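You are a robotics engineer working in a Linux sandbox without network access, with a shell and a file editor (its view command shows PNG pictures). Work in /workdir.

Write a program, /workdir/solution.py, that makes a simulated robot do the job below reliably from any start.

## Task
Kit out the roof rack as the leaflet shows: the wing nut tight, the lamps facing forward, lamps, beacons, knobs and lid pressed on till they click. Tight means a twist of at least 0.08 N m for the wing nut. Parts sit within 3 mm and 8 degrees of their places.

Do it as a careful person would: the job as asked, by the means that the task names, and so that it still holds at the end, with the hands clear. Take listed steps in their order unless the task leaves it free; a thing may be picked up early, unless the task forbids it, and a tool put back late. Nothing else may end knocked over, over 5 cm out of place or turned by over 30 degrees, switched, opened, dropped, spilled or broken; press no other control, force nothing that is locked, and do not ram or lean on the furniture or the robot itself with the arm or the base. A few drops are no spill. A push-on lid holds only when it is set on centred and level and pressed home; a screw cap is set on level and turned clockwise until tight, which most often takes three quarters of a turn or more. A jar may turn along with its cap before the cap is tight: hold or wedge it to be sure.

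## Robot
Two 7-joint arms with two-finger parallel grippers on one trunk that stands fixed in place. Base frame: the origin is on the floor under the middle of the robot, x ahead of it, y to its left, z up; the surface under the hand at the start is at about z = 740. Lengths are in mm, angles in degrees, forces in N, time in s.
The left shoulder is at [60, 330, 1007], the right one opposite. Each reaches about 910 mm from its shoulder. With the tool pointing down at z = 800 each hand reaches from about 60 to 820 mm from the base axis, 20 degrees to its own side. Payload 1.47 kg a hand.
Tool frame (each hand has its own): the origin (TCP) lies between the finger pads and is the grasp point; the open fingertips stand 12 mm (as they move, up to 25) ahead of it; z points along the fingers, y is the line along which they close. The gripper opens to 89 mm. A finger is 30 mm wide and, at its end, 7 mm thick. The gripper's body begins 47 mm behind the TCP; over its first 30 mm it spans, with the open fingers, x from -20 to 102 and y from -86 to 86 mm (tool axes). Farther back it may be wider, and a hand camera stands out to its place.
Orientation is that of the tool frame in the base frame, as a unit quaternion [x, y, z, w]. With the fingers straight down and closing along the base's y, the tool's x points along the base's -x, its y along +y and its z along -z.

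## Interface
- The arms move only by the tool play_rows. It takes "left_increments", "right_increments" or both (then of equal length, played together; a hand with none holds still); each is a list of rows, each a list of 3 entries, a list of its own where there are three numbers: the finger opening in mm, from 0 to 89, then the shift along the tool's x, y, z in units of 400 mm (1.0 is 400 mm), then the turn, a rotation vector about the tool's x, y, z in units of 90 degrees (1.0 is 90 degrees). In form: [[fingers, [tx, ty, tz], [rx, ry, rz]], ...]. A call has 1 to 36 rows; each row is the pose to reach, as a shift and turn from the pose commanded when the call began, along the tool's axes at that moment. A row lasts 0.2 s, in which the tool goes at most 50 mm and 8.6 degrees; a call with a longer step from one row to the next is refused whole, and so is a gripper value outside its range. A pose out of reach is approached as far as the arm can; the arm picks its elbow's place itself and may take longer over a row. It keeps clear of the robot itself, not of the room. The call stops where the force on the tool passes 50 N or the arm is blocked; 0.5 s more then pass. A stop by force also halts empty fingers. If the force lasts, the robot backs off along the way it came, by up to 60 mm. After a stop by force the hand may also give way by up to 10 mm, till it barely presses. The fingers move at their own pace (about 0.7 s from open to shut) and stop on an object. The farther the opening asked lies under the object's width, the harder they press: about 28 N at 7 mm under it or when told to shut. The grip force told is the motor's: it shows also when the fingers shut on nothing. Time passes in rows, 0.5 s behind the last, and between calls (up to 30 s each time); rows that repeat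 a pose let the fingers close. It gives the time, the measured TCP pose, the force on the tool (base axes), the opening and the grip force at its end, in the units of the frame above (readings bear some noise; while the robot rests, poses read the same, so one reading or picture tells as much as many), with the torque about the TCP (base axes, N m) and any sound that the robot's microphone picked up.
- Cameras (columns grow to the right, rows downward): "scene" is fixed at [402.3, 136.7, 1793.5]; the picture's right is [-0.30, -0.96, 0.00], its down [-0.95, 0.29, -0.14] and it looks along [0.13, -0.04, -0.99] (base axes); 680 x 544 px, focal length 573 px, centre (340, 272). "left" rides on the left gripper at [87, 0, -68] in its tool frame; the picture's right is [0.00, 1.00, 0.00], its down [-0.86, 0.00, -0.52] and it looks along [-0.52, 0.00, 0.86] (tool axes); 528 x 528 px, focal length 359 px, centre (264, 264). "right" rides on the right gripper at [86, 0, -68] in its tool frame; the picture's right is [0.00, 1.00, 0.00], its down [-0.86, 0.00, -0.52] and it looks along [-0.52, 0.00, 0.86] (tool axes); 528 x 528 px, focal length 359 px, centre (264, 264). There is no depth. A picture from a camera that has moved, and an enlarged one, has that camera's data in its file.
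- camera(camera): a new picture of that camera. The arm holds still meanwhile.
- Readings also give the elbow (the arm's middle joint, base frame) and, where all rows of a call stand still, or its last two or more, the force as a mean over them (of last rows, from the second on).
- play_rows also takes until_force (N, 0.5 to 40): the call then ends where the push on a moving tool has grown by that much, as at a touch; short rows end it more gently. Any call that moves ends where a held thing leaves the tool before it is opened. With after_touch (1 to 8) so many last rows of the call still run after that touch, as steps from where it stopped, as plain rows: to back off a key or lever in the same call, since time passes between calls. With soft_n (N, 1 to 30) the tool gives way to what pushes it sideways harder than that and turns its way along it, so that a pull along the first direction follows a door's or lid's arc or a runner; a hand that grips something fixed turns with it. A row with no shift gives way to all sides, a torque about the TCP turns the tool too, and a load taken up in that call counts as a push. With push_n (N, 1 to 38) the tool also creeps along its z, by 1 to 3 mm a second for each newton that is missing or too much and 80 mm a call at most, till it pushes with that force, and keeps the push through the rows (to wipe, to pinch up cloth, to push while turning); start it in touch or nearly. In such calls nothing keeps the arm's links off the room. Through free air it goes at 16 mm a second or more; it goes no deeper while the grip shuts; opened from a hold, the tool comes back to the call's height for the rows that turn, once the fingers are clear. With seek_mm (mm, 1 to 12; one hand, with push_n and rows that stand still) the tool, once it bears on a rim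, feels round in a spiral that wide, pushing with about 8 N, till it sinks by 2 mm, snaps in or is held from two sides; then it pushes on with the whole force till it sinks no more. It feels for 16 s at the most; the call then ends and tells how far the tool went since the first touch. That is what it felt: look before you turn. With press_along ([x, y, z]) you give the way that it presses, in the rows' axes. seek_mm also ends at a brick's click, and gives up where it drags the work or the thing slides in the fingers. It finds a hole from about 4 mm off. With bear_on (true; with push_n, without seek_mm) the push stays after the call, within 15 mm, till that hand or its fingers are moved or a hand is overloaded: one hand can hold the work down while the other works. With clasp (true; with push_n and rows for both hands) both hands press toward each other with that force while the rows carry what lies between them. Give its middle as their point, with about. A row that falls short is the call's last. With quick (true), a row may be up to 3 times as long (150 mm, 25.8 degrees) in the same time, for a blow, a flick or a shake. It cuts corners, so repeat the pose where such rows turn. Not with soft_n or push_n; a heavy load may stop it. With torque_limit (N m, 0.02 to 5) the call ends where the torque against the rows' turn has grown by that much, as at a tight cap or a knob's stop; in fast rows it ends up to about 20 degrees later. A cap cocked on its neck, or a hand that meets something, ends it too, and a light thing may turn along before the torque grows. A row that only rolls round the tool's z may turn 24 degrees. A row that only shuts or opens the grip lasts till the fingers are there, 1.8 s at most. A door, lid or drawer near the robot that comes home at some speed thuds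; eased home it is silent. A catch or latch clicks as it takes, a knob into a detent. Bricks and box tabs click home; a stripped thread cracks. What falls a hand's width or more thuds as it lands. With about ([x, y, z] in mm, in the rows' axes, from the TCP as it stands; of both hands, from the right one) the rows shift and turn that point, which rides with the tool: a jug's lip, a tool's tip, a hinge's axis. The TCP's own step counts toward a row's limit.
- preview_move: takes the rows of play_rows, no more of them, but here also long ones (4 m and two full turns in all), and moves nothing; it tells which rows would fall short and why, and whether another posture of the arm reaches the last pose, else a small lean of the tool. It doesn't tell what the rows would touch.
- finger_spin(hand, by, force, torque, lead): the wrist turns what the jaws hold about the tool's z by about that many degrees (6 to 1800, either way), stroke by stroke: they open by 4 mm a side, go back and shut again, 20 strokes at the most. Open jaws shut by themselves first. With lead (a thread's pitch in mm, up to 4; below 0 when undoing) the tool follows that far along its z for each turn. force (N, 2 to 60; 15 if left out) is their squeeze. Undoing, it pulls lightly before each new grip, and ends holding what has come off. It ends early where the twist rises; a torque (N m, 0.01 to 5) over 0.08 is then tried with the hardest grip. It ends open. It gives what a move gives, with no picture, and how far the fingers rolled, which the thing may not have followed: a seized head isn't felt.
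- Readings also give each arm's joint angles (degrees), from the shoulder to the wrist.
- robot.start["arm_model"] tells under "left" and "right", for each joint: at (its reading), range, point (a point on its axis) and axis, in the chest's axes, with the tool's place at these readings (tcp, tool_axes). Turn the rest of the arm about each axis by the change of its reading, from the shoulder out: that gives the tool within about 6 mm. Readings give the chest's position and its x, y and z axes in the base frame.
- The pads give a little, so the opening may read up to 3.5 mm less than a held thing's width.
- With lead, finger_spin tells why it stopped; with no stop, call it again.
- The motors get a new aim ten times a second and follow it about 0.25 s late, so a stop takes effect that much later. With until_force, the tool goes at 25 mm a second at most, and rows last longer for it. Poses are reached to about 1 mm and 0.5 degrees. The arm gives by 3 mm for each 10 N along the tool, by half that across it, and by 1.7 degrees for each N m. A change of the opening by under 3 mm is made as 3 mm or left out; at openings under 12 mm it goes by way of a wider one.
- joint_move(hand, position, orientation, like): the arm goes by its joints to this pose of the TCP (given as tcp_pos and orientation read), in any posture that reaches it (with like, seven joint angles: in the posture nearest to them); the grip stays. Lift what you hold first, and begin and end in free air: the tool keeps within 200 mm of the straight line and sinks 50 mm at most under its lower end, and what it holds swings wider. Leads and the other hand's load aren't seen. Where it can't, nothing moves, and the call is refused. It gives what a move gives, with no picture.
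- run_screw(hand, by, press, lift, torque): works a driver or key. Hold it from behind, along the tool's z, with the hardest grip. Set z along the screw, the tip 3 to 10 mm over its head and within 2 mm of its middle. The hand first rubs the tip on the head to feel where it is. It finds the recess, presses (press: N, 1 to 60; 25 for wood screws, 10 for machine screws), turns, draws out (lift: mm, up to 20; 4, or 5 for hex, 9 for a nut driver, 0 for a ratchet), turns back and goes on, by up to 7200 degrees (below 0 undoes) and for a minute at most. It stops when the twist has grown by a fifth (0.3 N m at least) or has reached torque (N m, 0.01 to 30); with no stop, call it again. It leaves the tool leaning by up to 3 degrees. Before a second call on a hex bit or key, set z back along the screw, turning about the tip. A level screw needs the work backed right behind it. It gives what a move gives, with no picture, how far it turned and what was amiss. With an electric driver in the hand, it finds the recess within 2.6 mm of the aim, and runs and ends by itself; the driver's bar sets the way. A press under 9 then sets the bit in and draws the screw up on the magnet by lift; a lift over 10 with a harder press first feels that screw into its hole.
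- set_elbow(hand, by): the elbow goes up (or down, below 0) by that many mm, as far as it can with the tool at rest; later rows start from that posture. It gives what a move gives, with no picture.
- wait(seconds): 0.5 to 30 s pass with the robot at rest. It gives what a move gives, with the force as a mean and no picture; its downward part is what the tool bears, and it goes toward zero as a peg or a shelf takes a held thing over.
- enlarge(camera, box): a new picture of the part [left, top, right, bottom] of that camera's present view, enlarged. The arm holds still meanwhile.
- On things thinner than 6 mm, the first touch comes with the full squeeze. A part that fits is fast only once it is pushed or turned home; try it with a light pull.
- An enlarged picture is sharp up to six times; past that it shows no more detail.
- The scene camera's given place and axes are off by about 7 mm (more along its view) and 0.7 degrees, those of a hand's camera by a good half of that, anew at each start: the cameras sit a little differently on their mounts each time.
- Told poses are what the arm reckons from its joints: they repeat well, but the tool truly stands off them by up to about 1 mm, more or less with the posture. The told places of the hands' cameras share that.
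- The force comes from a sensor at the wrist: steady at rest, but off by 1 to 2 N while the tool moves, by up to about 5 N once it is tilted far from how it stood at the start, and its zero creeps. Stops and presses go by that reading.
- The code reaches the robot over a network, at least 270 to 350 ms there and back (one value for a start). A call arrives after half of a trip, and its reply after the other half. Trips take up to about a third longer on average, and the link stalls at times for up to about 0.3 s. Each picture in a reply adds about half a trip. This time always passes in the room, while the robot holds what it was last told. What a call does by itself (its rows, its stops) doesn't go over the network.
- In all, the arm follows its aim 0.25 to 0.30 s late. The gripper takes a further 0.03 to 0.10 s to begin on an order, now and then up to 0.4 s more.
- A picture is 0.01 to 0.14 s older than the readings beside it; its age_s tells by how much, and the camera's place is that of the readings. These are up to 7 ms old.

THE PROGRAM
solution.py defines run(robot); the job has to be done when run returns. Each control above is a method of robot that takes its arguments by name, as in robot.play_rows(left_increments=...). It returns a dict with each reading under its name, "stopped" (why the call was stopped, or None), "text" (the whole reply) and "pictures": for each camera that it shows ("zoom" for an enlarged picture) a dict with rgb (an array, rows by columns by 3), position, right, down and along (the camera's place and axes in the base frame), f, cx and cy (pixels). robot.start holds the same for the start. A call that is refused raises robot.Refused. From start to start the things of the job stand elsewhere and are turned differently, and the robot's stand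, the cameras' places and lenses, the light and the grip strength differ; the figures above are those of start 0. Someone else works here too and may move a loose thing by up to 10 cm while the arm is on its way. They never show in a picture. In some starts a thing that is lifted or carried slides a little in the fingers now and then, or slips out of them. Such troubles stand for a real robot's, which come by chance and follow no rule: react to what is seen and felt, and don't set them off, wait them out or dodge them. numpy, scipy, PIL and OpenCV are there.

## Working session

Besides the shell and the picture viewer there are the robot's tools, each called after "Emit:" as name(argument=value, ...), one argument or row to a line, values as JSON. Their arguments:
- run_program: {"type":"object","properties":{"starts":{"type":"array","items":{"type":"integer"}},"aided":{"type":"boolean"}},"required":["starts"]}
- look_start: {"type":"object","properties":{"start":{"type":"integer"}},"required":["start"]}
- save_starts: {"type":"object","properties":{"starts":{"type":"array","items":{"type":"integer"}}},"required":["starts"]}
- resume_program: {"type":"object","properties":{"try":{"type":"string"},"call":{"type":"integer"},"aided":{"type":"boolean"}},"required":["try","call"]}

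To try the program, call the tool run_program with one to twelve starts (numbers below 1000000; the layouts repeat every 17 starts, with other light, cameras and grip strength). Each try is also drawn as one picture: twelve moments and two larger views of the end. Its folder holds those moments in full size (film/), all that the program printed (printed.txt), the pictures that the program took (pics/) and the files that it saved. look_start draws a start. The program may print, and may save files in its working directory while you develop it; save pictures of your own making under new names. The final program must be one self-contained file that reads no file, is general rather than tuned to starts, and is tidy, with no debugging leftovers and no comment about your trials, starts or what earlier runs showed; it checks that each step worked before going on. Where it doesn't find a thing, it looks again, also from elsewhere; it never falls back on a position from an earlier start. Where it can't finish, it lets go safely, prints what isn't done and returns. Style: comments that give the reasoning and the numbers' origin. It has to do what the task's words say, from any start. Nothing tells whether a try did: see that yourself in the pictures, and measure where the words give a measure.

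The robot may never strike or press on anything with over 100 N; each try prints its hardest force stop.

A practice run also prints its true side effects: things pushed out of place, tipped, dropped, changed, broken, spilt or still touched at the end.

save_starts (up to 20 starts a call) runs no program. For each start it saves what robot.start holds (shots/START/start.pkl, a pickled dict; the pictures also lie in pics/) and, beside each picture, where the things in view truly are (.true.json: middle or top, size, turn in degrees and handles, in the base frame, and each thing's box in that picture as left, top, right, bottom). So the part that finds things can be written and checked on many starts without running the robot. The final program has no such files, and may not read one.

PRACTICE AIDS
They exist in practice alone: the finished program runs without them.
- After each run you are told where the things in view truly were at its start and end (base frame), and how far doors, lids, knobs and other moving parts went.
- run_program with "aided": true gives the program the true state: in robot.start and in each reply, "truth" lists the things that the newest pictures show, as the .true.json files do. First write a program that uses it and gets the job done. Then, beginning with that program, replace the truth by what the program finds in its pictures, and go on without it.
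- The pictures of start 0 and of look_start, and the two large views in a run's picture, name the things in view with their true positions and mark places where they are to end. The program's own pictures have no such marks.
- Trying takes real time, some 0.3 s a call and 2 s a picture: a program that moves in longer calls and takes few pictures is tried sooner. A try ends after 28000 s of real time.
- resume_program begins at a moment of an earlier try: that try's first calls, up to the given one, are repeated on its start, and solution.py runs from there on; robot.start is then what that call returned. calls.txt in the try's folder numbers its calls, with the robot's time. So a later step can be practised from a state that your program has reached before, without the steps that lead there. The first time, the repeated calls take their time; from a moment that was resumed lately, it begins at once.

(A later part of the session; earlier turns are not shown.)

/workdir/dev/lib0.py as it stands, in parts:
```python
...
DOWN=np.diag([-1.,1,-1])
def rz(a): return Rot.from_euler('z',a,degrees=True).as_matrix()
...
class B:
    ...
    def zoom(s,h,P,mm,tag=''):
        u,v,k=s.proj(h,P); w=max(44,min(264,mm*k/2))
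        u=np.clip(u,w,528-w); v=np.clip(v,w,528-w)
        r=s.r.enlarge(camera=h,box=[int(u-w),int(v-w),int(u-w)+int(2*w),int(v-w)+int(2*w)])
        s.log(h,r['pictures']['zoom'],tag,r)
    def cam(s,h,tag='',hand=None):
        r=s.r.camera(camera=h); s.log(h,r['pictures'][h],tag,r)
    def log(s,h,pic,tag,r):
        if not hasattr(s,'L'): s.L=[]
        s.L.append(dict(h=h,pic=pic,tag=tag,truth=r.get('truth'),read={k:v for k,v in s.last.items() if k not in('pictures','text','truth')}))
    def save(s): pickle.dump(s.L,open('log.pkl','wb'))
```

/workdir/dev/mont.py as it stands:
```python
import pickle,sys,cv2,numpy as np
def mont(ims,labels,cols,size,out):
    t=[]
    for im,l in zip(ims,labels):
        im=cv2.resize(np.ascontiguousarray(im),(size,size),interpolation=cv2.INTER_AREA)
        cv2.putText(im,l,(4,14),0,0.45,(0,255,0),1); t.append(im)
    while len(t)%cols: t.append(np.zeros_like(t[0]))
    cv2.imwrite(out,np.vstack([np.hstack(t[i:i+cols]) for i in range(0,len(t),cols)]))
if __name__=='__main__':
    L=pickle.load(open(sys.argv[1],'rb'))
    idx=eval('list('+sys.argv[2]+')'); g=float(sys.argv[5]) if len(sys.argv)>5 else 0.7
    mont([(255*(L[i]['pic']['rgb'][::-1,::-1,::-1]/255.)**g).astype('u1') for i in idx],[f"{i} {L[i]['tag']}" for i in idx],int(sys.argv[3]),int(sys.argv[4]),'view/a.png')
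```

View /workdir/view/a.png

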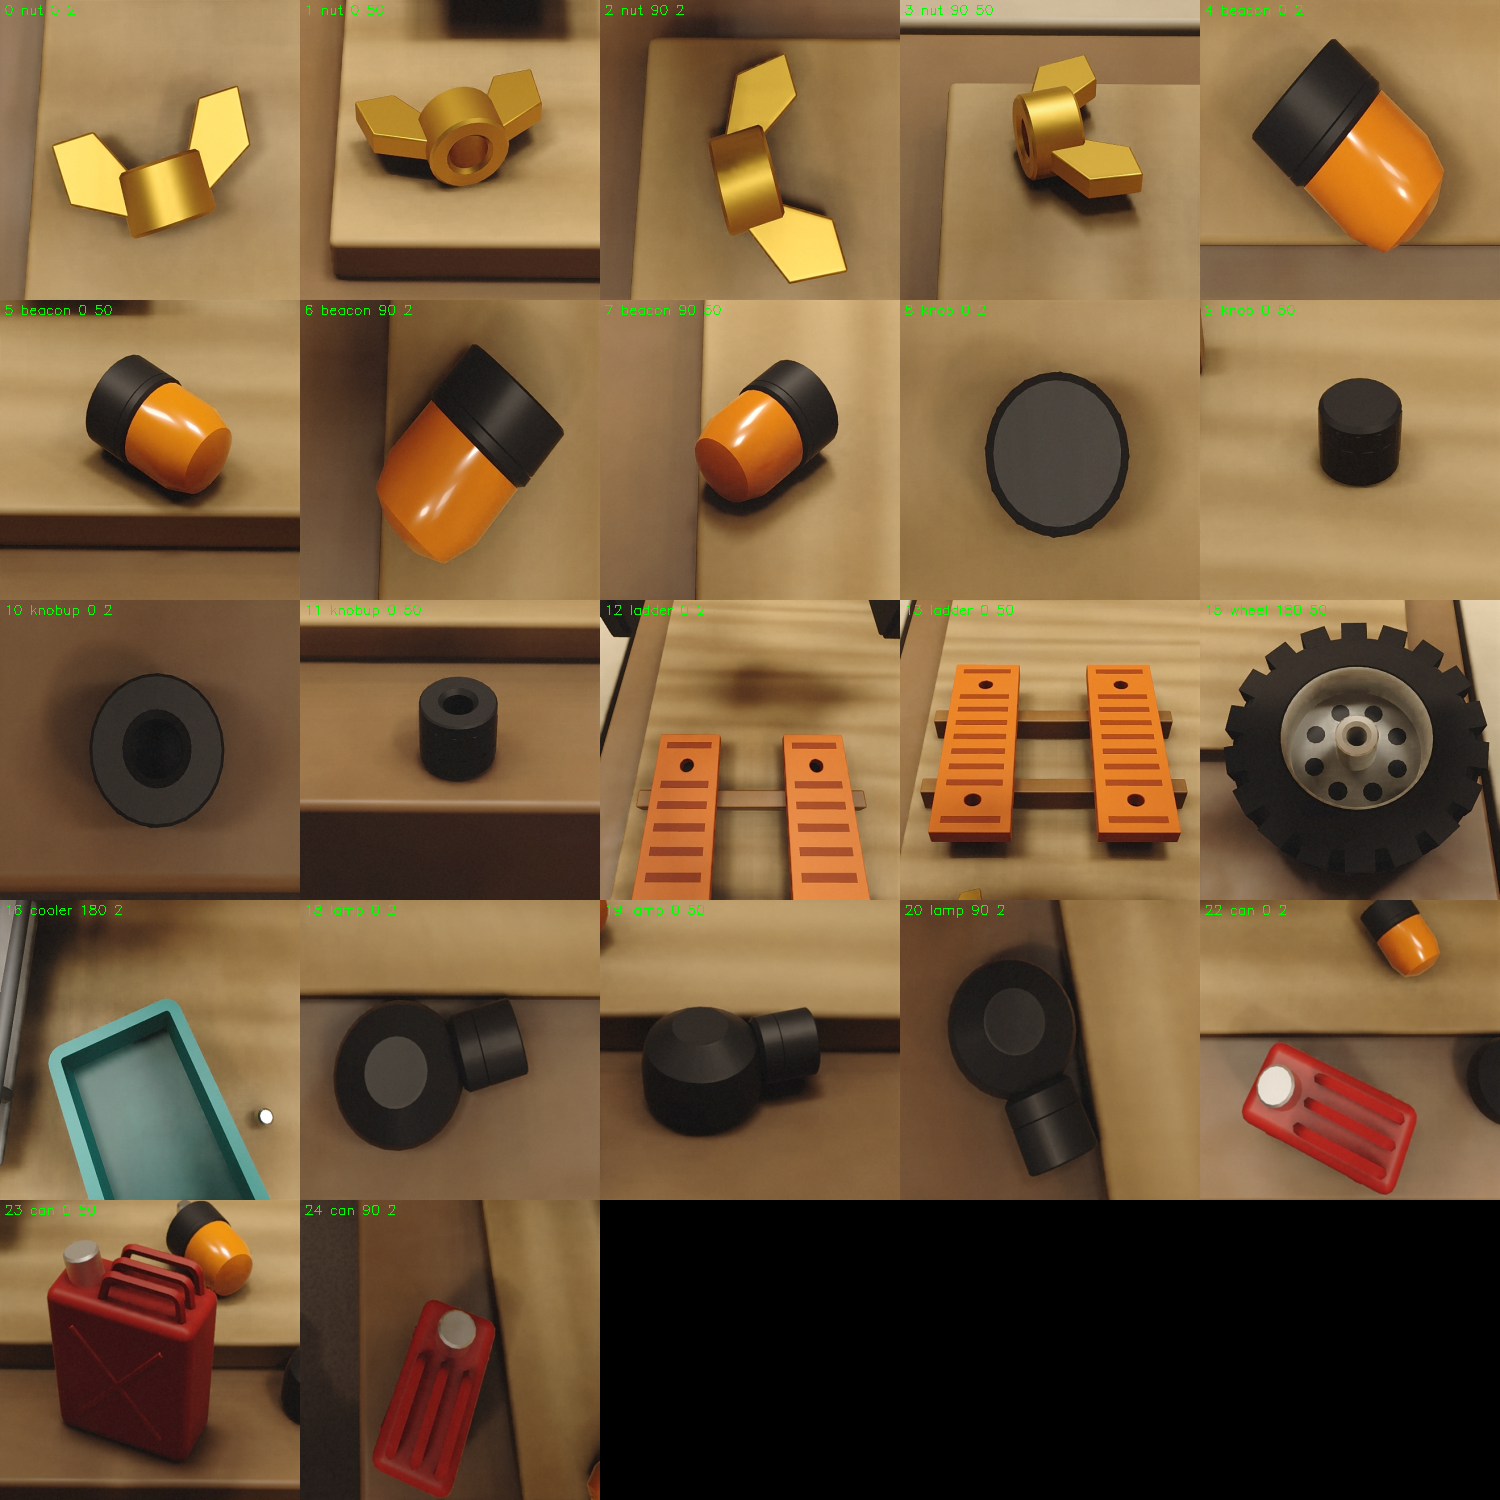

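```bash
cd /workdir
cat > dev/kin.py <<'EOF'
import numpy as np
from scipy.spatial.transform import Rotation

def turn(axis, degrees):
    axis = np.asarray(axis, float)
    return Rotation.from_rotvec(axis / np.linalg.norm(axis) * degrees, degrees=True).as_matrix()
def pose(R=np.eye(3), p=(0, 0, 0)):
    T = np.eye(4); T[:3, :3] = R; T[:3, 3] = p
    return T
X, Y, Z = np.eye(3)
def skew(v):
    return np.array([[0, -v[2], v[1]], [v[2], 0, -v[0]], [-v[1], v[0], 0]])

class Arm:
    def __init__(self, model, chest):
        self.at = np.radians(model['at'])
        self.low, self.high = np.radians(model['range']).T
        self.axis = np.array([a / np.linalg.norm(a) for a in np.array(model['axis'])])
        self.point = np.array(model['point']) + chest
        self.tool = pose(Rotation.from_matrix(np.array(model['tool_axes']).T).as_matrix(), np.array(model['tcp']) + chest)
        self.cross = np.array([skew(a) for a in self.axis])
    def forward(self, q):
        n = len(q)
        R, p = np.tile(np.eye(3), (n, 1, 1)), np.zeros((n, 3))
        points, axes = np.empty((n, 7, 3)), np.empty((n, 7, 3))
        sin, cos = np.sin(q - self.at), np.cos(q - self.at)
        for j, K in enumerate(self.cross):
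            points[:, j] = R @ self.point[j] + p
            axes[:, j] = R @ self.axis[j]
            R = R @ (np.eye(3) + sin[:, j, None, None] * K + (1 - cos[:, j, None, None]) * (K @ K))
            p = points[:, j] - R @ self.point[j]
        T = np.tile(np.eye(4), (n, 1, 1))
        T[:, :3, :3] = R @ self.tool[:3, :3]
        T[:, :3, 3] = R @ self.tool[:3, 3] + p
        return T, points, axes
    def solve(self, goals, q, rounds=40, tidy=0.2):
        q = np.array(np.broadcast_to(q, (len(goals), 7)))
        for k in range(rounds + 1):
            T, points, axes = self.forward(q)
            miss = np.hstack([(goals[:, :3, 3] - T[:, :3, 3]) / 300,
                              Rotation.from_matrix(goals[:, :3, :3] @ T[:, :3, :3].transpose(0, 2, 1)).as_rotvec()])
            if k == rounds: break
            J = np.concatenate([np.cross(axes, T[:, None, :3, 3] - points) / 300, axes], 2).transpose(0, 2, 1)
            drift = np.zeros_like(q)
            if k < rounds - 5:
                drift[:, 2] = -tidy * q[:, 2]
            Jt = J.transpose(0, 2, 1)
            step = drift + (Jt @ np.linalg.solve(J @ Jt + 1e-3 * np.eye(6), miss[..., None] - J @ drift[..., None]))[..., 0]
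            q += step / np.maximum(1, np.abs(step).max(1, keepdims=True) / 0.4)
            q[:, 6] = (q[:, 6] + np.pi) % (2 * np.pi) - np.pi
            q[:, :6] = np.clip(q[:, :6], self.low[:6], self.high[:6])
        good = (np.linalg.norm(miss[:, :3], axis=1) < 1 / 300) & (np.linalg.norm(miss[:, 3:], axis=1) < 0.01)
        return q, good
EOF
cat >> dev/lib0.py <<'EOF'
    def jm(s,h,p,R,seed=None):
        import kin
        a=kin.Arm(s.r.start['arm_model'][h],np.array(s.r.start['chest position']))
        q,ok=a.solve(kin.pose(R,p)[None],a.at if seed is None else np.radians(seed))
        t=time.time(); t0=s.last['t']
        try:
            s.last=s.r.joint_move(hand=h,position=list(map(float,p)),orientation=list(Rot.from_matrix(R).as_quat()),like=list(np.degrees(q[0])))
        except s.r.Refused as e:
            print('refused',h,p,ok,np.degrees(q[0]).round(),e); return False
        p1,R1=s.pose(h)
        print('jm',h,ok,np.degrees(q[0]).round(),np.round(s.last[h+'_joint angles']),'err',np.round(p1-p,2),s.last['stopped'],'dt',round(s.last['t']-t0,1),round(time.time()-t,2))
        return True
    def grip(s,h,g):
        s.g[h]=g
        s.last=s.r.play_rows(**{h+'_increments':[[g,[0,0,0],[0,0,0]]]})
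        print('grip',g,s.last[h+'_finger_gap'],s.last[h+'_gripper_force'],s.last['t'])
CAMR=np.array([[0,-.8558,-.5174],[1,0,0],[0,-.5174,.8558]]); CAMP=np.array([86.5,0,-68])
def aim(target,c,up):
    """tool pose whose camera at c looks at target with picture-up along up"""
    z=np.array(target,float)-c; z/=np.linalg.norm(z); x=np.cross(z,up); x/=np.linalg.norm(x); y=np.cross(z,x)
    R=np.array([x,y,z]).T@CAMR.T
    return np.array(c)-R@CAMP,R
EOF
cat > solution.py <<'EOF'
import sys; sys.path.insert(0,'/workdir/dev')
from lib0 import *
def run(robot):
    t00=time.time()
    b=B(robot)
    b.jm('right',[350,-420,1050],rz(-90)@DOWN)
    # left gripper seen from the side (along its y) and from its camera side
    P=np.array([450,150,950.])
    b.jm('left',P,rz(180)@DOWN)
    c=P+[0,-420,80]
    b.jm('right',*aim(P+[0,0,80],c,[0,0,1]))
    b.cam('right','side')
    for g in (89,45,16,0):
        b.grip('left',g)
        b.zoom('right',P+[0,-g/2,-20],130,f'side {g}')
        b.cam('left',f'own {g}')
    b.jm('left',P,rz(270)@DOWN)
    b.cam('right','front')
    for g in (0,16,30,45,60,75,89):
        b.grip('left',g)
        b.zoom('right',P+[0,0,30],190,f'front {g}')
    b.jm('left',P,rz(90)@DOWN)
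    b.cam('right','back')
    b.save()
    print('real',t00,time.time())
EOF
```

```text
(no output)
```

Emit:
run_program(
  starts=[0,17],
)

```text
start 0: the program ran to its end; ended at 41 s after 34 calls; force stops 0; side effects: none; picture: runs/005_start0/film.png
truly, at the start (base frame, mm): model jerry can middle [422.0, -47.0, 763.0], turned 66.0 degrees; model jerry can middle [532.0, -260.0, 763.0], turned -6.0 degrees; model jerry can middle [589.0, -71.0, 772.0], turned 72.0 degrees; model cooler middle [736.0, 189.0, 762.0], turned -156.0 degrees; model gas bottle middle [688.0, -161.0, 772.0], turned 32.0 degrees; model fire extinguisher middle [786.0, 24.0, 763.0], turned -174.0 degrees; spare wheel middle [780.0, 351.0, 762.0], turned -158.0 degrees; sand ladder middle [547.0, 345.0, 762.0], turned -90.0 degrees; sand ladder middle [547.0, 283.0, 762.0], turned -90.0 degrees; cooler lid middle [698.0, -84.0, 755.0], turned -47.0 degrees; wing nut middle [463.0, 354.0, 755.0], turned 106.0 degrees; ladder knob middle [415.0, 66.0, 746.0], turned 115.0 degrees; ladder knob middle [499.0, 231.0, 755.0], turned 27.0 degrees; beacon middle [468.0, -67.0, 757.0], turned -149.0 degrees; beacon middle [453.0, 267.0, 757.0], turned -132.0 degrees; spot lamp middle [432.0, -100.0, 748.0], turned -164.0 degrees
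truly, at the end (base frame, mm): model jerry can middle [422.0, -47.0, 763.0], turned 66.0 degrees; model jerry can middle [532.0, -260.0, 763.0], turned -6.0 degrees; model jerry can middle [589.0, -71.0, 772.0], turned 72.0 degrees; model cooler middle [736.0, 189.0, 762.0], turned -156.0 degrees; model gas bottle middle [688.0, -161.0, 772.0], turned 32.0 degrees; model fire extinguisher middle [786.0, 24.0, 763.0], turned -174.0 degrees; spare wheel middle [780.0, 351.0, 762.0], turned -158.0 degrees; sand ladder middle [547.0, 345.0, 762.0], turned -90.0 degrees; sand ladder middle [547.0, 283.0, 762.0], turned -90.0 degrees; cooler lid middle [698.0, -84.0, 755.0], turned -47.0 degrees; wing nut middle [463.0, 354.0, 755.0], turned 106.0 degrees; ladder knob middle [415.0, 66.0, 746.0], turned 115.0 degrees; ladder knob middle [499.0, 231.0, 755.0], turned 27.0 degrees; beacon middle [468.0, -67.0, 757.0], turned -149.0 degrees; beacon middle [453.0, 267.0, 757.0], turned -132.0 degrees; spot lamp middle [432.0, -100.0, 748.0], turned -164.0 degrees
jm right [ True] [ -10.  -35.   -5.  134.   -3.   80. -104.] [ -10.  -35.   -5.  134.   -3.   80. -104.] err [ 0.1 -0.5  0. ] None dt 2.4 2.03
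jm left [ True] [ 25.  -6.   0. 127.   0.  59.  25.] [ 24.  -6.   1. 127.   0.  60.  25.] err [-0.3 -0.4 -0.3] None dt 4.6 4.58
refused right [ 450.     -167.0505  991.1565] [ True] [ -11.   32.   -3.  131.   88.  125. -160.] it found no way there; nothing moved
grip 89 88.8 0.0 9.3
grip 45 45.2 0.0 11.9
grip 16 16.0 0.0 14.7
grip 0 0.0 21.7 17.2
jm left [ True] [ 26.  -6.  -1. 127.  -0.  59. 115.] [ 26.  -6.  -1. 127.  -0.  60. 115.] err [ 0.  -0.1  0.1] None dt 4.1 3.86
grip 0 0.0 22.1 23.1
grip 16 16.0 0.0 25.3
grip 30 30.0 0.1 27.3
grip 45 44.8 0.1 29.2
grip 60 60.0 0.0 31.2
grip 75 74.8 0.0 33.4
grip 89 88.8 0.0 35.3
jm left [ True] [ 25.  -6.  -0. 127.  -0.  59. -65.] [ 25.  -6.  -0. 127.  -0.  60. -65.] err [-0.2 -0.5  0.2] None dt 5.3 6.63
real 1798121191.3189023 1798121256.3653574

start 17: the program ran to its end; ended at 39 s after 34 calls; force stops 0; side effects: none; picture: runs/005_start17/film.png
truly, at the start (base frame, mm): model jerry can middle [422.0, -47.0, 763.0], turned 66.0 degrees; model jerry can middle [532.0, -260.0, 763.0], turned -6.0 degrees; model jerry can middle [589.0, -71.0, 772.0], turned 72.0 degrees; model cooler middle [736.0, 189.0, 762.0], turned -156.0 degrees; model gas bottle middle [688.0, -161.0, 772.0], turned 32.0 degrees; model fire extinguisher middle [786.0, 24.0, 763.0], turned -174.0 degrees; spare wheel middle [780.0, 351.0, 762.0], turned -158.0 degrees; sand ladder middle [547.0, 345.0, 762.0], turned -90.0 degrees; sand ladder middle [547.0, 283.0, 762.0], turned -90.0 degrees; cooler lid middle [698.0, -84.0, 755.0], turned -47.0 degrees; wing nut middle [463.0, 354.0, 755.0], turned 106.0 degrees; ladder knob middle [415.0, 66.0, 746.0], turned 115.0 degrees; ladder knob middle [499.0, 231.0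, 755.0], turned 27.0 degrees; beacon middle [468.0, -67.0, 757.0], turned -149.0 degrees; beacon middle [453.0, 267.0, 757.0], turned -132.0 degrees; spot lamp middle [432.0, -100.0, 748.0], turned -164.0 degrees
truly, at the end (base frame, mm): model jerry can middle [422.0, -47.0, 763.0], turned 66.0 degrees; model jerry can middle [532.0, -260.0, 763.0], turned -6.0 degrees; model jerry can middle [589.0, -71.0, 772.0], turned 72.0 degrees; model cooler middle [736.0, 189.0, 762.0], turned -156.0 degrees; model gas bottle middle [688.0, -161.0, 772.0], turned 32.0 degrees; model fire extinguisher middle [786.0, 24.0, 763.0], turned -174.0 degrees; spare wheel middle [780.0, 351.0, 762.0], turned -158.0 degrees; sand ladder middle [547.0, 345.0, 762.0], turned -90.0 degrees; sand ladder middle [547.0, 283.0, 762.0], turned -90.0 degrees; cooler lid middle [698.0, -84.0, 755.0], turned -47.0 degrees; wing nut middle [463.0, 354.0, 755.0], turned 106.0 degrees; ladder knob middle [415.0, 66.0, 746.0], turned 115.0 degrees; ladder knob middle [499.0, 231.0, 755.0], turned 27.0 degrees; beacon middle [468.0, -67.0, 757.0], turned -149.0 degrees; beacon middle [453.0, 267.0, 757.0], turned -132.0 degrees; spot lamp middle [432.0, -100.0, 748.0], turned -164.0 degrees
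jm right [ True] [  -6.  -35.   -9.  134.   -5.   81. -102.] [  -4.  -35.  -10.  134.   -6.   81. -101.] err [-0.2 -0.2  0.2] None dt 2.7 2.56
jm left [ True] [ 25.  -6.   0. 127.   0.  59.  25.] [ 24.  -6.   1. 127.   0.  60.  25.] err [0.7 0.  0.2] None dt 4.5 4.31
refused right [ 450.     -167.0505  991.1565] [ True] [  90. -100. -106.  138.   27.   51. -125.] it found no way there; nothing moved
grip 89 88.8 0.0 9.2
grip 45 44.8 0.0 11.7
grip 16 16.0 0.0 14.3
grip 0 0.0 22.6 16.6
jm left [ True] [ 26.  -6.  -1. 127.  -0.  59. 115.] [ 26.  -7.  -2. 127.   0.  59. 115.] err [-0.1  0.4 -0.2] None dt 3.9 3.62
grip 0 0.0 22.4 22.1
grip 16 16.0 0.0 23.9
grip 30 30.0 0.0 25.7
grip 45 44.8 0.0 27.5
grip 60 60.0 0.1 29.3
grip 75 74.8 0.1 31.1
grip 89 88.8 0.0 32.9
jm left [ True] [ 25.  -6.  -0. 127.  -0.  59. -65.] [ 25.  -6.  -0. 127.  -0.  60. -65.] err [ 0.1 -0.2  0. ] None dt 5.1 6.11
real 1798121193.2060106 1798121254.745371
```

```bash
cd /workdir; sed -i 's/aim(P+\[0,0,80\],c,\[0,0,1\])/aim(P+[0,0,80],c,[0,0,-1])/; s/c=P+\[0,-420,80\]/c=P+[0,-420,20]/' solution.py; sed -i 's/aim(P+\[0,0,80\],c/aim(P+[0,0,60],c/' solution.py; python3 - <<'EOF'
s=open('/workdir/solution.py').read()
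s=s.replace("    b.cam('right','side')","    b.cam('right','side'); b.zoom('right',P+[30,0,100],300,'side')")
s=s.replace("    b.cam('right','front')","    b.cam('right','front'); b.zoom('right',P+[0,0,100],300,'front')")
s=s.replace("    b.cam('right','back')","    b.cam('right','back'); b.zoom('right',P+[0,0,100],300,'back')")
open('/workdir/solution.py','w').write(s)
EOF
```

```text
(no output)
```

Emit:
run_program(
  starts=[0],
)

```text
start 0: the program ran to its end; ended at 48 s after 37 calls; force stops 0; side effects: none; picture: runs/006_start0/film.png
truly, at the start (base frame, mm): model jerry can middle [422.0, -47.0, 763.0], turned 66.0 degrees; model jerry can middle [532.0, -260.0, 763.0], turned -6.0 degrees; model jerry can middle [589.0, -71.0, 772.0], turned 72.0 degrees; model cooler middle [736.0, 189.0, 762.0], turned -156.0 degrees; model gas bottle middle [688.0, -161.0, 772.0], turned 32.0 degrees; model fire extinguisher middle [786.0, 24.0, 763.0], turned -174.0 degrees; spare wheel middle [780.0, 351.0, 762.0], turned -158.0 degrees; sand ladder middle [547.0, 345.0, 762.0], turned -90.0 degrees; sand ladder middle [547.0, 283.0, 762.0], turned -90.0 degrees; cooler lid middle [698.0, -84.0, 755.0], turned -47.0 degrees; wing nut middle [463.0, 354.0, 755.0], turned 106.0 degrees; ladder knob middle [415.0, 66.0, 746.0], turned 115.0 degrees; ladder knob middle [499.0, 231.0, 755.0], turned 27.0 degrees; beacon middle [468.0, -67.0, 757.0], turned -149.0 degrees; beacon middle [453.0, 267.0, 757.0], turned -132.0 degrees; spot lamp middle [432.0, -100.0, 748.0], turned -164.0 degrees
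truly, at the end (base frame, mm): model jerry can middle [422.0, -47.0, 763.0], turned 66.0 degrees; model jerry can middle [532.0, -260.0, 763.0], turned -6.0 degrees; model jerry can middle [589.0, -71.0, 772.0], turned 72.0 degrees; model cooler middle [736.0, 189.0, 762.0], turned -156.0 degrees; model gas bottle middle [688.0, -161.0, 772.0], turned 32.0 degrees; model fire extinguisher middle [786.0, 24.0, 763.0], turned -174.0 degrees; spare wheel middle [780.0, 351.0, 762.0], turned -158.0 degrees; sand ladder middle [547.0, 345.0, 762.0], turned -90.0 degrees; sand ladder middle [547.0, 283.0, 762.0], turned -90.0 degrees; cooler lid middle [698.0, -84.0, 755.0], turned -47.0 degrees; wing nut middle [463.0, 354.0, 755.0], turned 106.0 degrees; ladder knob middle [415.0, 66.0, 746.0], turned 115.0 degrees; ladder knob middle [499.0, 231.0, 755.0], turned 27.0 degrees; beacon middle [468.0, -67.0, 757.0], turned -149.0 degrees; beacon middle [453.0, 267.0, 757.0], turned -132.0 degrees; spot lamp middle [432.0, -100.0, 748.0], turned -164.0 degrees
jm right [ True] [ -10.  -35.   -5.  134.   -3.   80. -104.] [ -10.  -35.   -5.  134.   -3.   80. -104.] err [ 0.1 -0.5  0. ] None dt 2.4 2.63
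jm left [ True] [ 25.  -6.   0. 127.   0.  59.  25.] [ 24.  -6.   1. 127.   0.  60.  25.] err [-0.3 -0.4 -0.3] None dt 4.6 6.1
jm right [ True] [ 86. -70. -77. 140.  -7.  45. 107.] [ 85. -67. -76. 140.  -2.  45. 103.] err [-0.1  -0.2   0.27] None dt 5.2 4.4
grip 89 88.8 0.1 14.6
grip 45 45.2 0.0 17.3
grip 16 16.0 0.0 20.1
grip 0 0.0 21.4 22.6
jm left [ True] [ 26.  -6.  -1. 127.  -0.  59. 115.] [ 26.  -6.  -1. 127.  -0.  60. 115.] err [-0.2  0.   0.1] None dt 4.1 2.11
grip 0 0.0 21.6 29.0
grip 16 16.0 0.1 31.2
grip 30 30.0 0.0 33.1
grip 45 44.8 0.0 35.1
grip 60 60.0 0.0 37.0
grip 75 74.8 0.0 39.2
grip 89 88.8 0.1 41.2
jm left [ True] [ 25.  -6.  -0. 127.  -0.  59. -65.] [ 25.  -6.  -0. 127.  -0.  60. -65.] err [ 0.1 -0.5  0.3] None dt 5.3 3.72
real 1798121320.2219584 1798121382.475186
```

```bash
cd /workdir; python3 dev/mont.py runs/006_start0/log.pkl "[1,11,20,2,6,7,12,13,18]" 3 500 0.45
```

```text
(no output)
```

View /workdir/view/a.png

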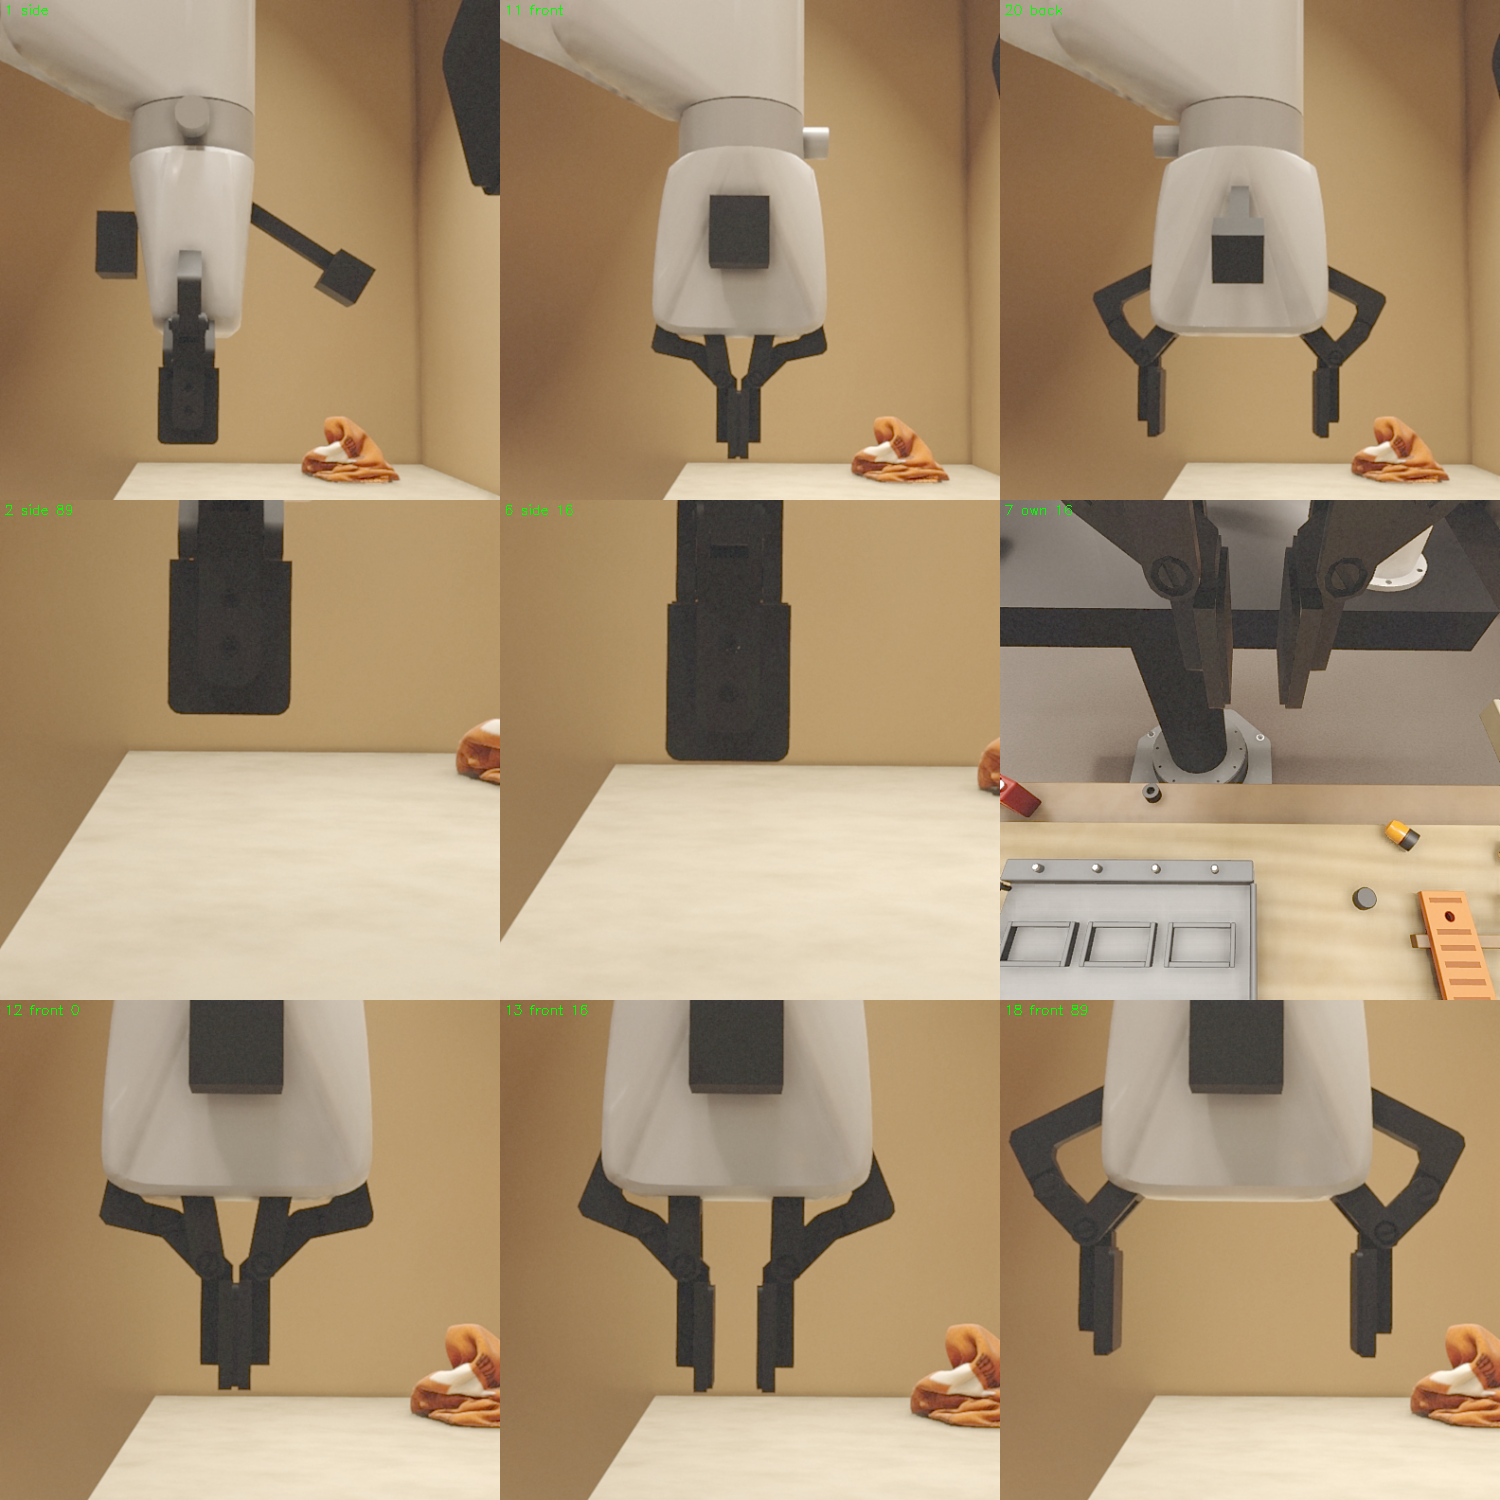

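```bash
cd /workdir; cat > dev/ortho.py <<'EOF'
import numpy as np, cv2
def plane(pic,o,u,v,ur,vr,k,grid=10,gamma=0.5):
    U,V=np.meshgrid(np.arange(ur[0],ur[1],1/k),np.arange(vr[0],vr[1],1/k))
    P=np.array(o)+U[...,None]*np.array(u)+V[...,None]*np.array(v)-pic['position']
    z=P@pic['along']
    mx=(pic['cx']+pic['f']*(P@pic['right'])/z-.5).astype('f4'); my=(pic['cy']+pic['f']*(P@pic['down'])/z-.5).astype('f4')
    im=cv2.remap(np.ascontiguousarray(pic['rgb'][...,::-1]),mx,my,cv2.INTER_CUBIC)
    im=(255*(im/255.)**gamma).astype('u1')
    if grid:
        ov=im.copy()
        for a in np.arange(np.ceil(ur[0]/grid)*grid,ur[1],grid):
            x=int(round((a-ur[0])*k)); cv2.line(ov,(x,0),(x,9999),(255,100,0),1)
        for a in np.arange(np.ceil(vr[0]/grid)*grid,vr[1],grid):
            y=int(round((a-vr[0])*k)); cv2.line(ov,(0,y),(9999,y),(255,100,0),1)
        im=cv2.addWeighted(im,.7,ov,.3,0)
        for a in np.arange(np.ceil(ur[0]/grid)*grid,ur[1],grid):
            cv2.putText(im,f'{a:.0f}',(int((a-ur[0])*k)-8,10),0,0.35,(0,0,255),1)
        for a in np.arange(np.ceil(vr[0]/grid)*grid,vr[1],grid):
            cv2.putText(im,f'{a:.0f}',(0,int((a-vr[0])*k)+4),0,0.35,(0,0,255),1)
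    return im
EOF
python3 - <<'EOF'
import sys; sys.path.insert(0,'dev')
from ortho import *; import pickle
from scipy.spatial.transform import Rotation as Rot
L=pickle.load(open('runs/006_start0/log.pkl','rb'))
o=[]
for i,ax in((1,0),(20,1)):
    r=L[i]['read']; R=Rot.from_quat(r['left_orientation']).as_matrix()
    o.append(plane(L[i]['pic'],r['left_tcp_pos'],R[:,ax],R[:,2],(-130,130),(-240,40),2.5,20))
cv2.imwrite('view/a.png',np.hstack(o))
EOF
```

```text
(no output)
```

View /workdir/view/a.png

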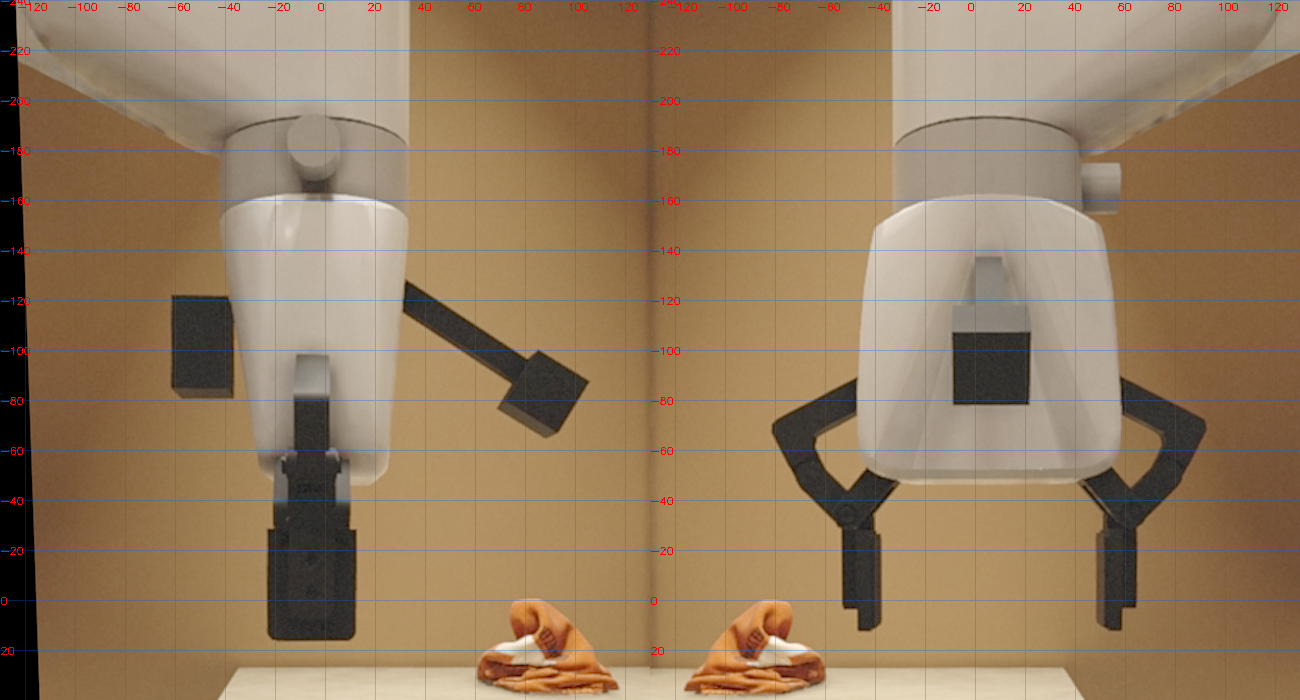

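```bash
cd /workdir
cat > solution.py <<'EOF'
import sys; sys.path.insert(0,'/workdir/dev')
from lib0 import *
def run(robot):
    b=B(robot)
    C=np.array([630,50,770.])
    b.jm('right',[350,-420,1050],rz(-90)@DOWN)
    for h,sg in (('left',1),('right',-1)):
        b.grip(h,89)
        for yaw,el,dist,off in ((0,60,260,(0,0)),(0,85,260,(0,0)),(0,60,260,(0,60)),(0,60,330,(-30,-40)),(45,60,260,(0,0)),(90,60,260,(0,0)),(90,85,260,(0,0)),(90,40,260,(0,0)),(140,70,260,(0,0)),(180,75,260,(0,0)),(270,60,260,(0,0)),(315,45,260,(0,0))):
            a=np.radians(sg*yaw); e=np.radians(el)
            d=np.array([np.cos(a)*np.cos(e),np.sin(a)*np.cos(e),-np.sin(e)])
            t=C+[off[0],off[1],0]
            fw=np.array([np.cos(a),np.sin(a),0])
            p,R=aim(t+fw*25,t-d*dist,-fw)
            if b.jm(h,p,R):
                b.cam(h,f'rack {yaw} {el}')
                if h=='left' and yaw in (0,90,270) and off==(0,0):
                    for du in (-80,0,80): b.zoom(h,C+[du,0,0],170,'z')
        b.jm(h,[480,sg*200,930],rz(sg*90)@DOWN)
        for g in (89,50,20):
            b.grip(h,g); b.cam(h,f'own {g}')
        b.jm(h,[350,sg*420,1050],rz(sg*90)@DOWN)
    b.save()
EOF
```

```text
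(no output)
```

Emit:
run_program(
  starts=[0,17],
)

```text
start 0: the program ran to its end; ended at 93 s after 74 calls; force stops 0; side effects: none; picture: runs/007_start0/film.png
truly, at the start (base frame, mm): model jerry can middle [422.0, -47.0, 763.0], turned 66.0 degrees; model jerry can middle [532.0, -260.0, 763.0], turned -6.0 degrees; model jerry can middle [589.0, -71.0, 772.0], turned 72.0 degrees; model cooler middle [736.0, 189.0, 762.0], turned -156.0 degrees; model gas bottle middle [688.0, -161.0, 772.0], turned 32.0 degrees; model fire extinguisher middle [786.0, 24.0, 763.0], turned -174.0 degrees; spare wheel middle [780.0, 351.0, 762.0], turned -158.0 degrees; sand ladder middle [547.0, 345.0, 762.0], turned -90.0 degrees; sand ladder middle [547.0, 283.0, 762.0], turned -90.0 degrees; cooler lid middle [698.0, -84.0, 755.0], turned -47.0 degrees; wing nut middle [463.0, 354.0, 755.0], turned 106.0 degrees; ladder knob middle [415.0, 66.0, 746.0], turned 115.0 degrees; ladder knob middle [499.0, 231.0, 755.0], turned 27.0 degrees; beacon middle [468.0, -67.0, 757.0], turned -149.0 degrees; beacon middle [453.0, 267.0, 757.0], turned -132.0 degrees; spot lamp middle [432.0, -100.0, 748.0], turned -164.0 degrees
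truly, at the end (base frame, mm): model jerry can middle [422.0, -47.0, 763.0], turned 66.0 degrees; model jerry can middle [532.0, -260.0, 763.0], turned -6.0 degrees; model jerry can middle [589.0, -71.0, 772.0], turned 72.0 degrees; model cooler middle [736.0, 189.0, 762.0], turned -156.0 degrees; model gas bottle middle [688.0, -161.0, 772.0], turned 32.0 degrees; model fire extinguisher middle [786.0, 24.0, 763.0], turned -174.0 degrees; spare wheel middle [780.0, 351.0, 762.0], turned -158.0 degrees; sand ladder middle [547.0, 345.0, 762.0], turned -90.0 degrees; sand ladder middle [547.0, 283.0, 762.0], turned -90.0 degrees; cooler lid middle [698.0, -84.0, 755.0], turned -47.0 degrees; wing nut middle [463.0, 354.0, 755.0], turned 106.0 degrees; ladder knob middle [415.0, 66.0, 746.0], turned 115.0 degrees; ladder knob middle [499.0, 231.0, 755.0], turned 27.0 degrees; beacon middle [468.0, -67.0, 757.0], turned -149.0 degrees; beacon middle [453.0, 267.0, 757.0], turned -132.0 degrees; spot lamp middle [432.0, -100.0, 748.0], turned -164.0 degrees
.   4.  67. 110.] err [ 0.4  -0.13  0.51] None dt 3.3 2.78
jm left [ True] [ 22.  10.  -1. 119.  12.  35. 148.] [ 23.  10.  -1. 119.  12.  35. 148.] err [ 0.31 -0.31  0.62] None dt 4.3 1.92
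jm left [ True] [ 18.  -3.  -0. 127.  -0.  56. -73.] [ 13.  -3.   4. 127.   0.  56. -73.] err [-0.5  0.  -0.1] None dt 6.1 3.81
grip 89 88.8 0.1 45.4
grip 50 50.0 0.2 47.6
grip 20 20.0 0.0 49.7
jm left [ True] [ -13.  -35.   -3.  134.   -2.   80. -105.] [ -11.  -35.   -4.  134.   -3.   80. -104.] err [0.3 0.5 0.7] None dt 2.3 3.06
grip 89 88.8 0.0 53.2
jm right [ True] [  37.   36.   -1.   73.   -2.   68. -143.] [  38.   37.   -2.   72.   -2.   69. -143.] err [-0.57  1.2  -1.19] None dt 2.5 3.77
refused right [664.17256118  50.         934.79055474] [False] [  27.   56.    5.   41.    5.   99. -150.] it found no way there; nothing moved
jm right [ True] [  41.   47.   -1.   54.   -2.   76. -139.] [  41.   47.   -0.   54.   -2.   76. -139.] err [-0.27  0.3   0.31] None dt 2.5 1.61
jm right [ True] [  37.   18.   -1.   90.   -1.   70. -143.] [  36.   18.    1.   90.   -2.   70. -143.] err [0.16 0.2  0.54] None dt 2.6 1.96
jm right [ True] [ 38.  47.  -1.  55.  -3.  78. -96.] [ 38.  46.  -0.  55.  -3.  78. -96.] err [-0.58 -0.02 -0.19] None dt 2.6 2.65
refused right [630.          89.62999156 932.39178028] [False] [ 38.  55.  -2.  41.  -1.  86. -53.] it found no way there; nothing moved
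jm right [ True] [ 26.  34.  -1.  80.  22.  60. -75.] [ 25.  34.   2.  80.  21.  59. -74.] err [-0.4   0.67  0.01] None dt 2.7 1.74
refused right [630.         143.41812861 906.73350008] [False] [ 46.  79. -14.   4.  -1. 110. -51.] it found no way there; nothing moved
jm right [ True] [34. 44. -1. 59.  2. 70. -7.] [34. 44. -1. 59.  1. 70. -7.] err [-0.32 -0.17  0.07] None dt 3.6 3.17
jm right [ True] [36. 37. -1. 72. -7. 62. 38.] [37. 37. -1. 72. -6. 62. 38.] err [ 0.28  0.4  -0.21] None dt 2.6 2.76
jm right [ True] [ 30.  40.  -1.  66.   4.  72. 119.] [ 31.  40.  -2.  66.   4.  72. 118.] err [ 0.   -0.07  0.51] None dt 3.5 2.79
jm right [ True] [ 32.  18.  -1. 109.   8.  37. 161.] [ 33.  18.  -2. 109.   8.  36. 160.] err [ 0.11 -0.39 -0.28] None dt 2.7 2.69
jm right [ True] [ 18.  -3.  -1. 127.  -0.  56. -73.] [ 15.  -3.   2. 127.   0.  56. -73.] err [ 0.2 -0.3 -0.1] None dt 6.3 5.34
grip 89 88.8 0.0 86.0
grip 50 50.0 0.1 88.1
grip 20 20.0 0.0 90.0
jm right [ True] [ -10.  -35.   -5.  134.   -3.   80. -104.] [ -10.  -35.   -5.  134.   -3.   80. -104.] err [-0.4 -0.2  0.2] None dt 2.4 1.98

start 17: the program ran to its end; ended at 89 s after 74 calls; force stops 0; side effects: none; picture: runs/007_start17/film.png
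truly, at the start (base frame, mm): model jerry can middle [422.0, -47.0, 763.0], turned 66.0 degrees; model jerry can middle [532.0, -260.0, 763.0], turned -6.0 degrees; model jerry can middle [589.0, -71.0, 772.0], turned 72.0 degrees; model cooler middle [736.0, 189.0, 762.0], turned -156.0 degrees; model gas bottle middle [688.0, -161.0, 772.0], turned 32.0 degrees; model fire extinguisher middle [786.0, 24.0, 763.0], turned -174.0 degrees; spare wheel middle [780.0, 351.0, 762.0], turned -158.0 degrees; sand ladder middle [547.0, 345.0, 762.0], turned -90.0 degrees; sand ladder middle [547.0, 283.0, 762.0], turned -90.0 degrees; cooler lid middle [698.0, -84.0, 755.0], turned -47.0 degrees; wing nut middle [463.0, 354.0, 755.0], turned 106.0 degrees; ladder knob middle [415.0, 66.0, 746.0], turned 115.0 degrees; ladder knob middle [499.0, 231.0, 755.0], turned 27.0 degrees; beacon middle [468.0, -67.0, 757.0], turned -149.0 degrees; beacon middle [453.0, 267.0, 757.0], turned -132.0 degrees; spot lamp middle [432.0, -100.0, 748.0], turned -164.0 degrees
truly, at the end (base frame, mm): model jerry can middle [422.0, -47.0, 763.0], turned 66.0 degrees; model jerry can middle [532.0, -260.0, 763.0], turned -6.0 degrees; model jerry can middle [589.0, -71.0, 772.0], turned 72.0 degrees; model cooler middle [736.0, 189.0, 762.0], turned -156.0 degrees; model gas bottle middle [688.0, -161.0, 772.0], turned 32.0 degrees; model fire extinguisher middle [786.0, 24.0, 763.0], turned -174.0 degrees; spare wheel middle [780.0, 351.0, 762.0], turned -158.0 degrees; sand ladder middle [547.0, 345.0, 762.0], turned -90.0 degrees; sand ladder middle [547.0, 283.0, 762.0], turned -90.0 degrees; cooler lid middle [698.0, -84.0, 755.0], turned -47.0 degrees; wing nut middle [463.0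, 354.0, 755.0], turned 106.0 degrees; ladder knob middle [415.0, 66.0, 746.0], turned 115.0 degrees; ladder knob middle [499.0, 231.0, 755.0], turned 27.0 degrees; beacon middle [468.0, -67.0, 757.0], turned -149.0 degrees; beacon middle [453.0, 267.0, 757.0], turned -132.0 degrees; spot lamp middle [432.0, -100.0, 748.0], turned -164.0 degrees
.   4.  66. 110.] err [ 0.2  -0.13  0.11] None dt 3.1 2.45
jm left [ True] [ 22.  10.  -1. 119.  12.  35. 148.] [ 23.  10.  -2. 119.  13.  35. 148.] err [ 0.21 -0.11 -0.18] None dt 4.0 2.78
jm left [ True] [ 18.  -3.  -0. 127.  -0.  56. -73.] [ 14.  -3.   4. 127.   0.  56. -73.] err [-0.5 -0.3  0.3] None dt 5.9 4.17
grip 89 88.8 0.0 41.5
grip 50 50.0 0.1 43.6
grip 20 20.0 0.1 45.6
jm left [ True] [ -13.  -35.   -3.  134.   -2.   80. -106.] [ -12.  -35.   -4.  134.   -2.   80. -104.] err [-0.6 -0.1  0.5] None dt 2.2 2.72
grip 89 88.8 0.0 48.9
jm right [ True] [  37.   36.   -2.   73.   -1.   68. -143.] [  37.   36.   -1.   73.   -1.   68. -144.] err [ 0.43 -1.8   0.61] None dt 3.2 4.03
refused right [664.17256118  50.         934.79055474] [False] [  28.   77.   10.    1.    0.  114. -147.] it found no way there; nothing moved
jm right [ True] [  41.   47.   -1.   54.   -1.   76. -140.] [  40.   47.    0.   55.   -2.   75. -139.] err [-0.47 -0.6  -0.09] None dt 3.2 2.22
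jm right [ True] [  38.   18.   -1.   90.   -1.   70. -143.] [  36.   18.    1.   91.   -2.   69. -143.] err [-0.04 -0.5   0.74] None dt 2.3 2.02
jm right [ True] [ 39.  47.  -1.  54.  -2.  78. -97.] [ 38.  47.  -0.  55.  -3.  78. -96.] err [-0.08 -0.42 -0.79] None dt 2.5 2.33
refused right [630.          89.62999156 932.39178028] [False] [ 37.  75.  -2.   4.  -1. 102. -53.] it found no way there; nothing moved
jm right [ True] [ 27.  34.  -2.  79.  23.  60. -75.] [ 27.  34.  -2.  79.  23.  60. -75.] err [ 0.    0.97 -0.09] None dt 3.3 3.22
refused right [630.         143.41812861 906.73350008] [False] [ 45.  79. -16.   4.   1. 110. -51.] it found no way there; nothing moved
jm right [ True] [35. 44. -2. 59.  2. 70. -7.] [35. 44. -2. 60.  2. 70. -7.] err [0.48 0.13 0.47] None dt 4.1 3.98
jm right [ True] [37. 37. -1. 72. -6. 62. 38.] [37. 37. -2. 72. -6. 62. 38.] err [ 0.18 -0.4   0.39] None dt 2.5 2.2
jm right [ True] [ 31.  40.  -1.  65.   4.  72. 119.] [ 32.  40.  -3.  66.   5.  72. 118.] err [-0.4  -0.17 -0.29] None dt 3.1 2.5
jm right [ True] [ 33.  18.  -2. 109.   8.  37. 161.] [ 35.  18.  -4. 109.   9.  36. 160.] err [-0.29 -0.69  0.02] None dt 2.6 2.5
jm right [ True] [ 19.  -3.  -2. 127.  -0.  56. -73.] [ 17.  -3.  -0. 127.  -0.  56. -73.] err [ 0.3 -0.1  0. ] None dt 6.2 3.92
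grip 89 88.8 0.1 83.0
grip 50 50.0 0.1 85.0
grip 20 20.0 0.0 87.0
jm right [ True] [  -6.  -35.   -9.  134.   -5.   81. -102.] [  -4.  -36.  -10.  134.   -6.   80. -101.] err [-0.2 -0.4 -0.2] None dt 2.2 1.75
```

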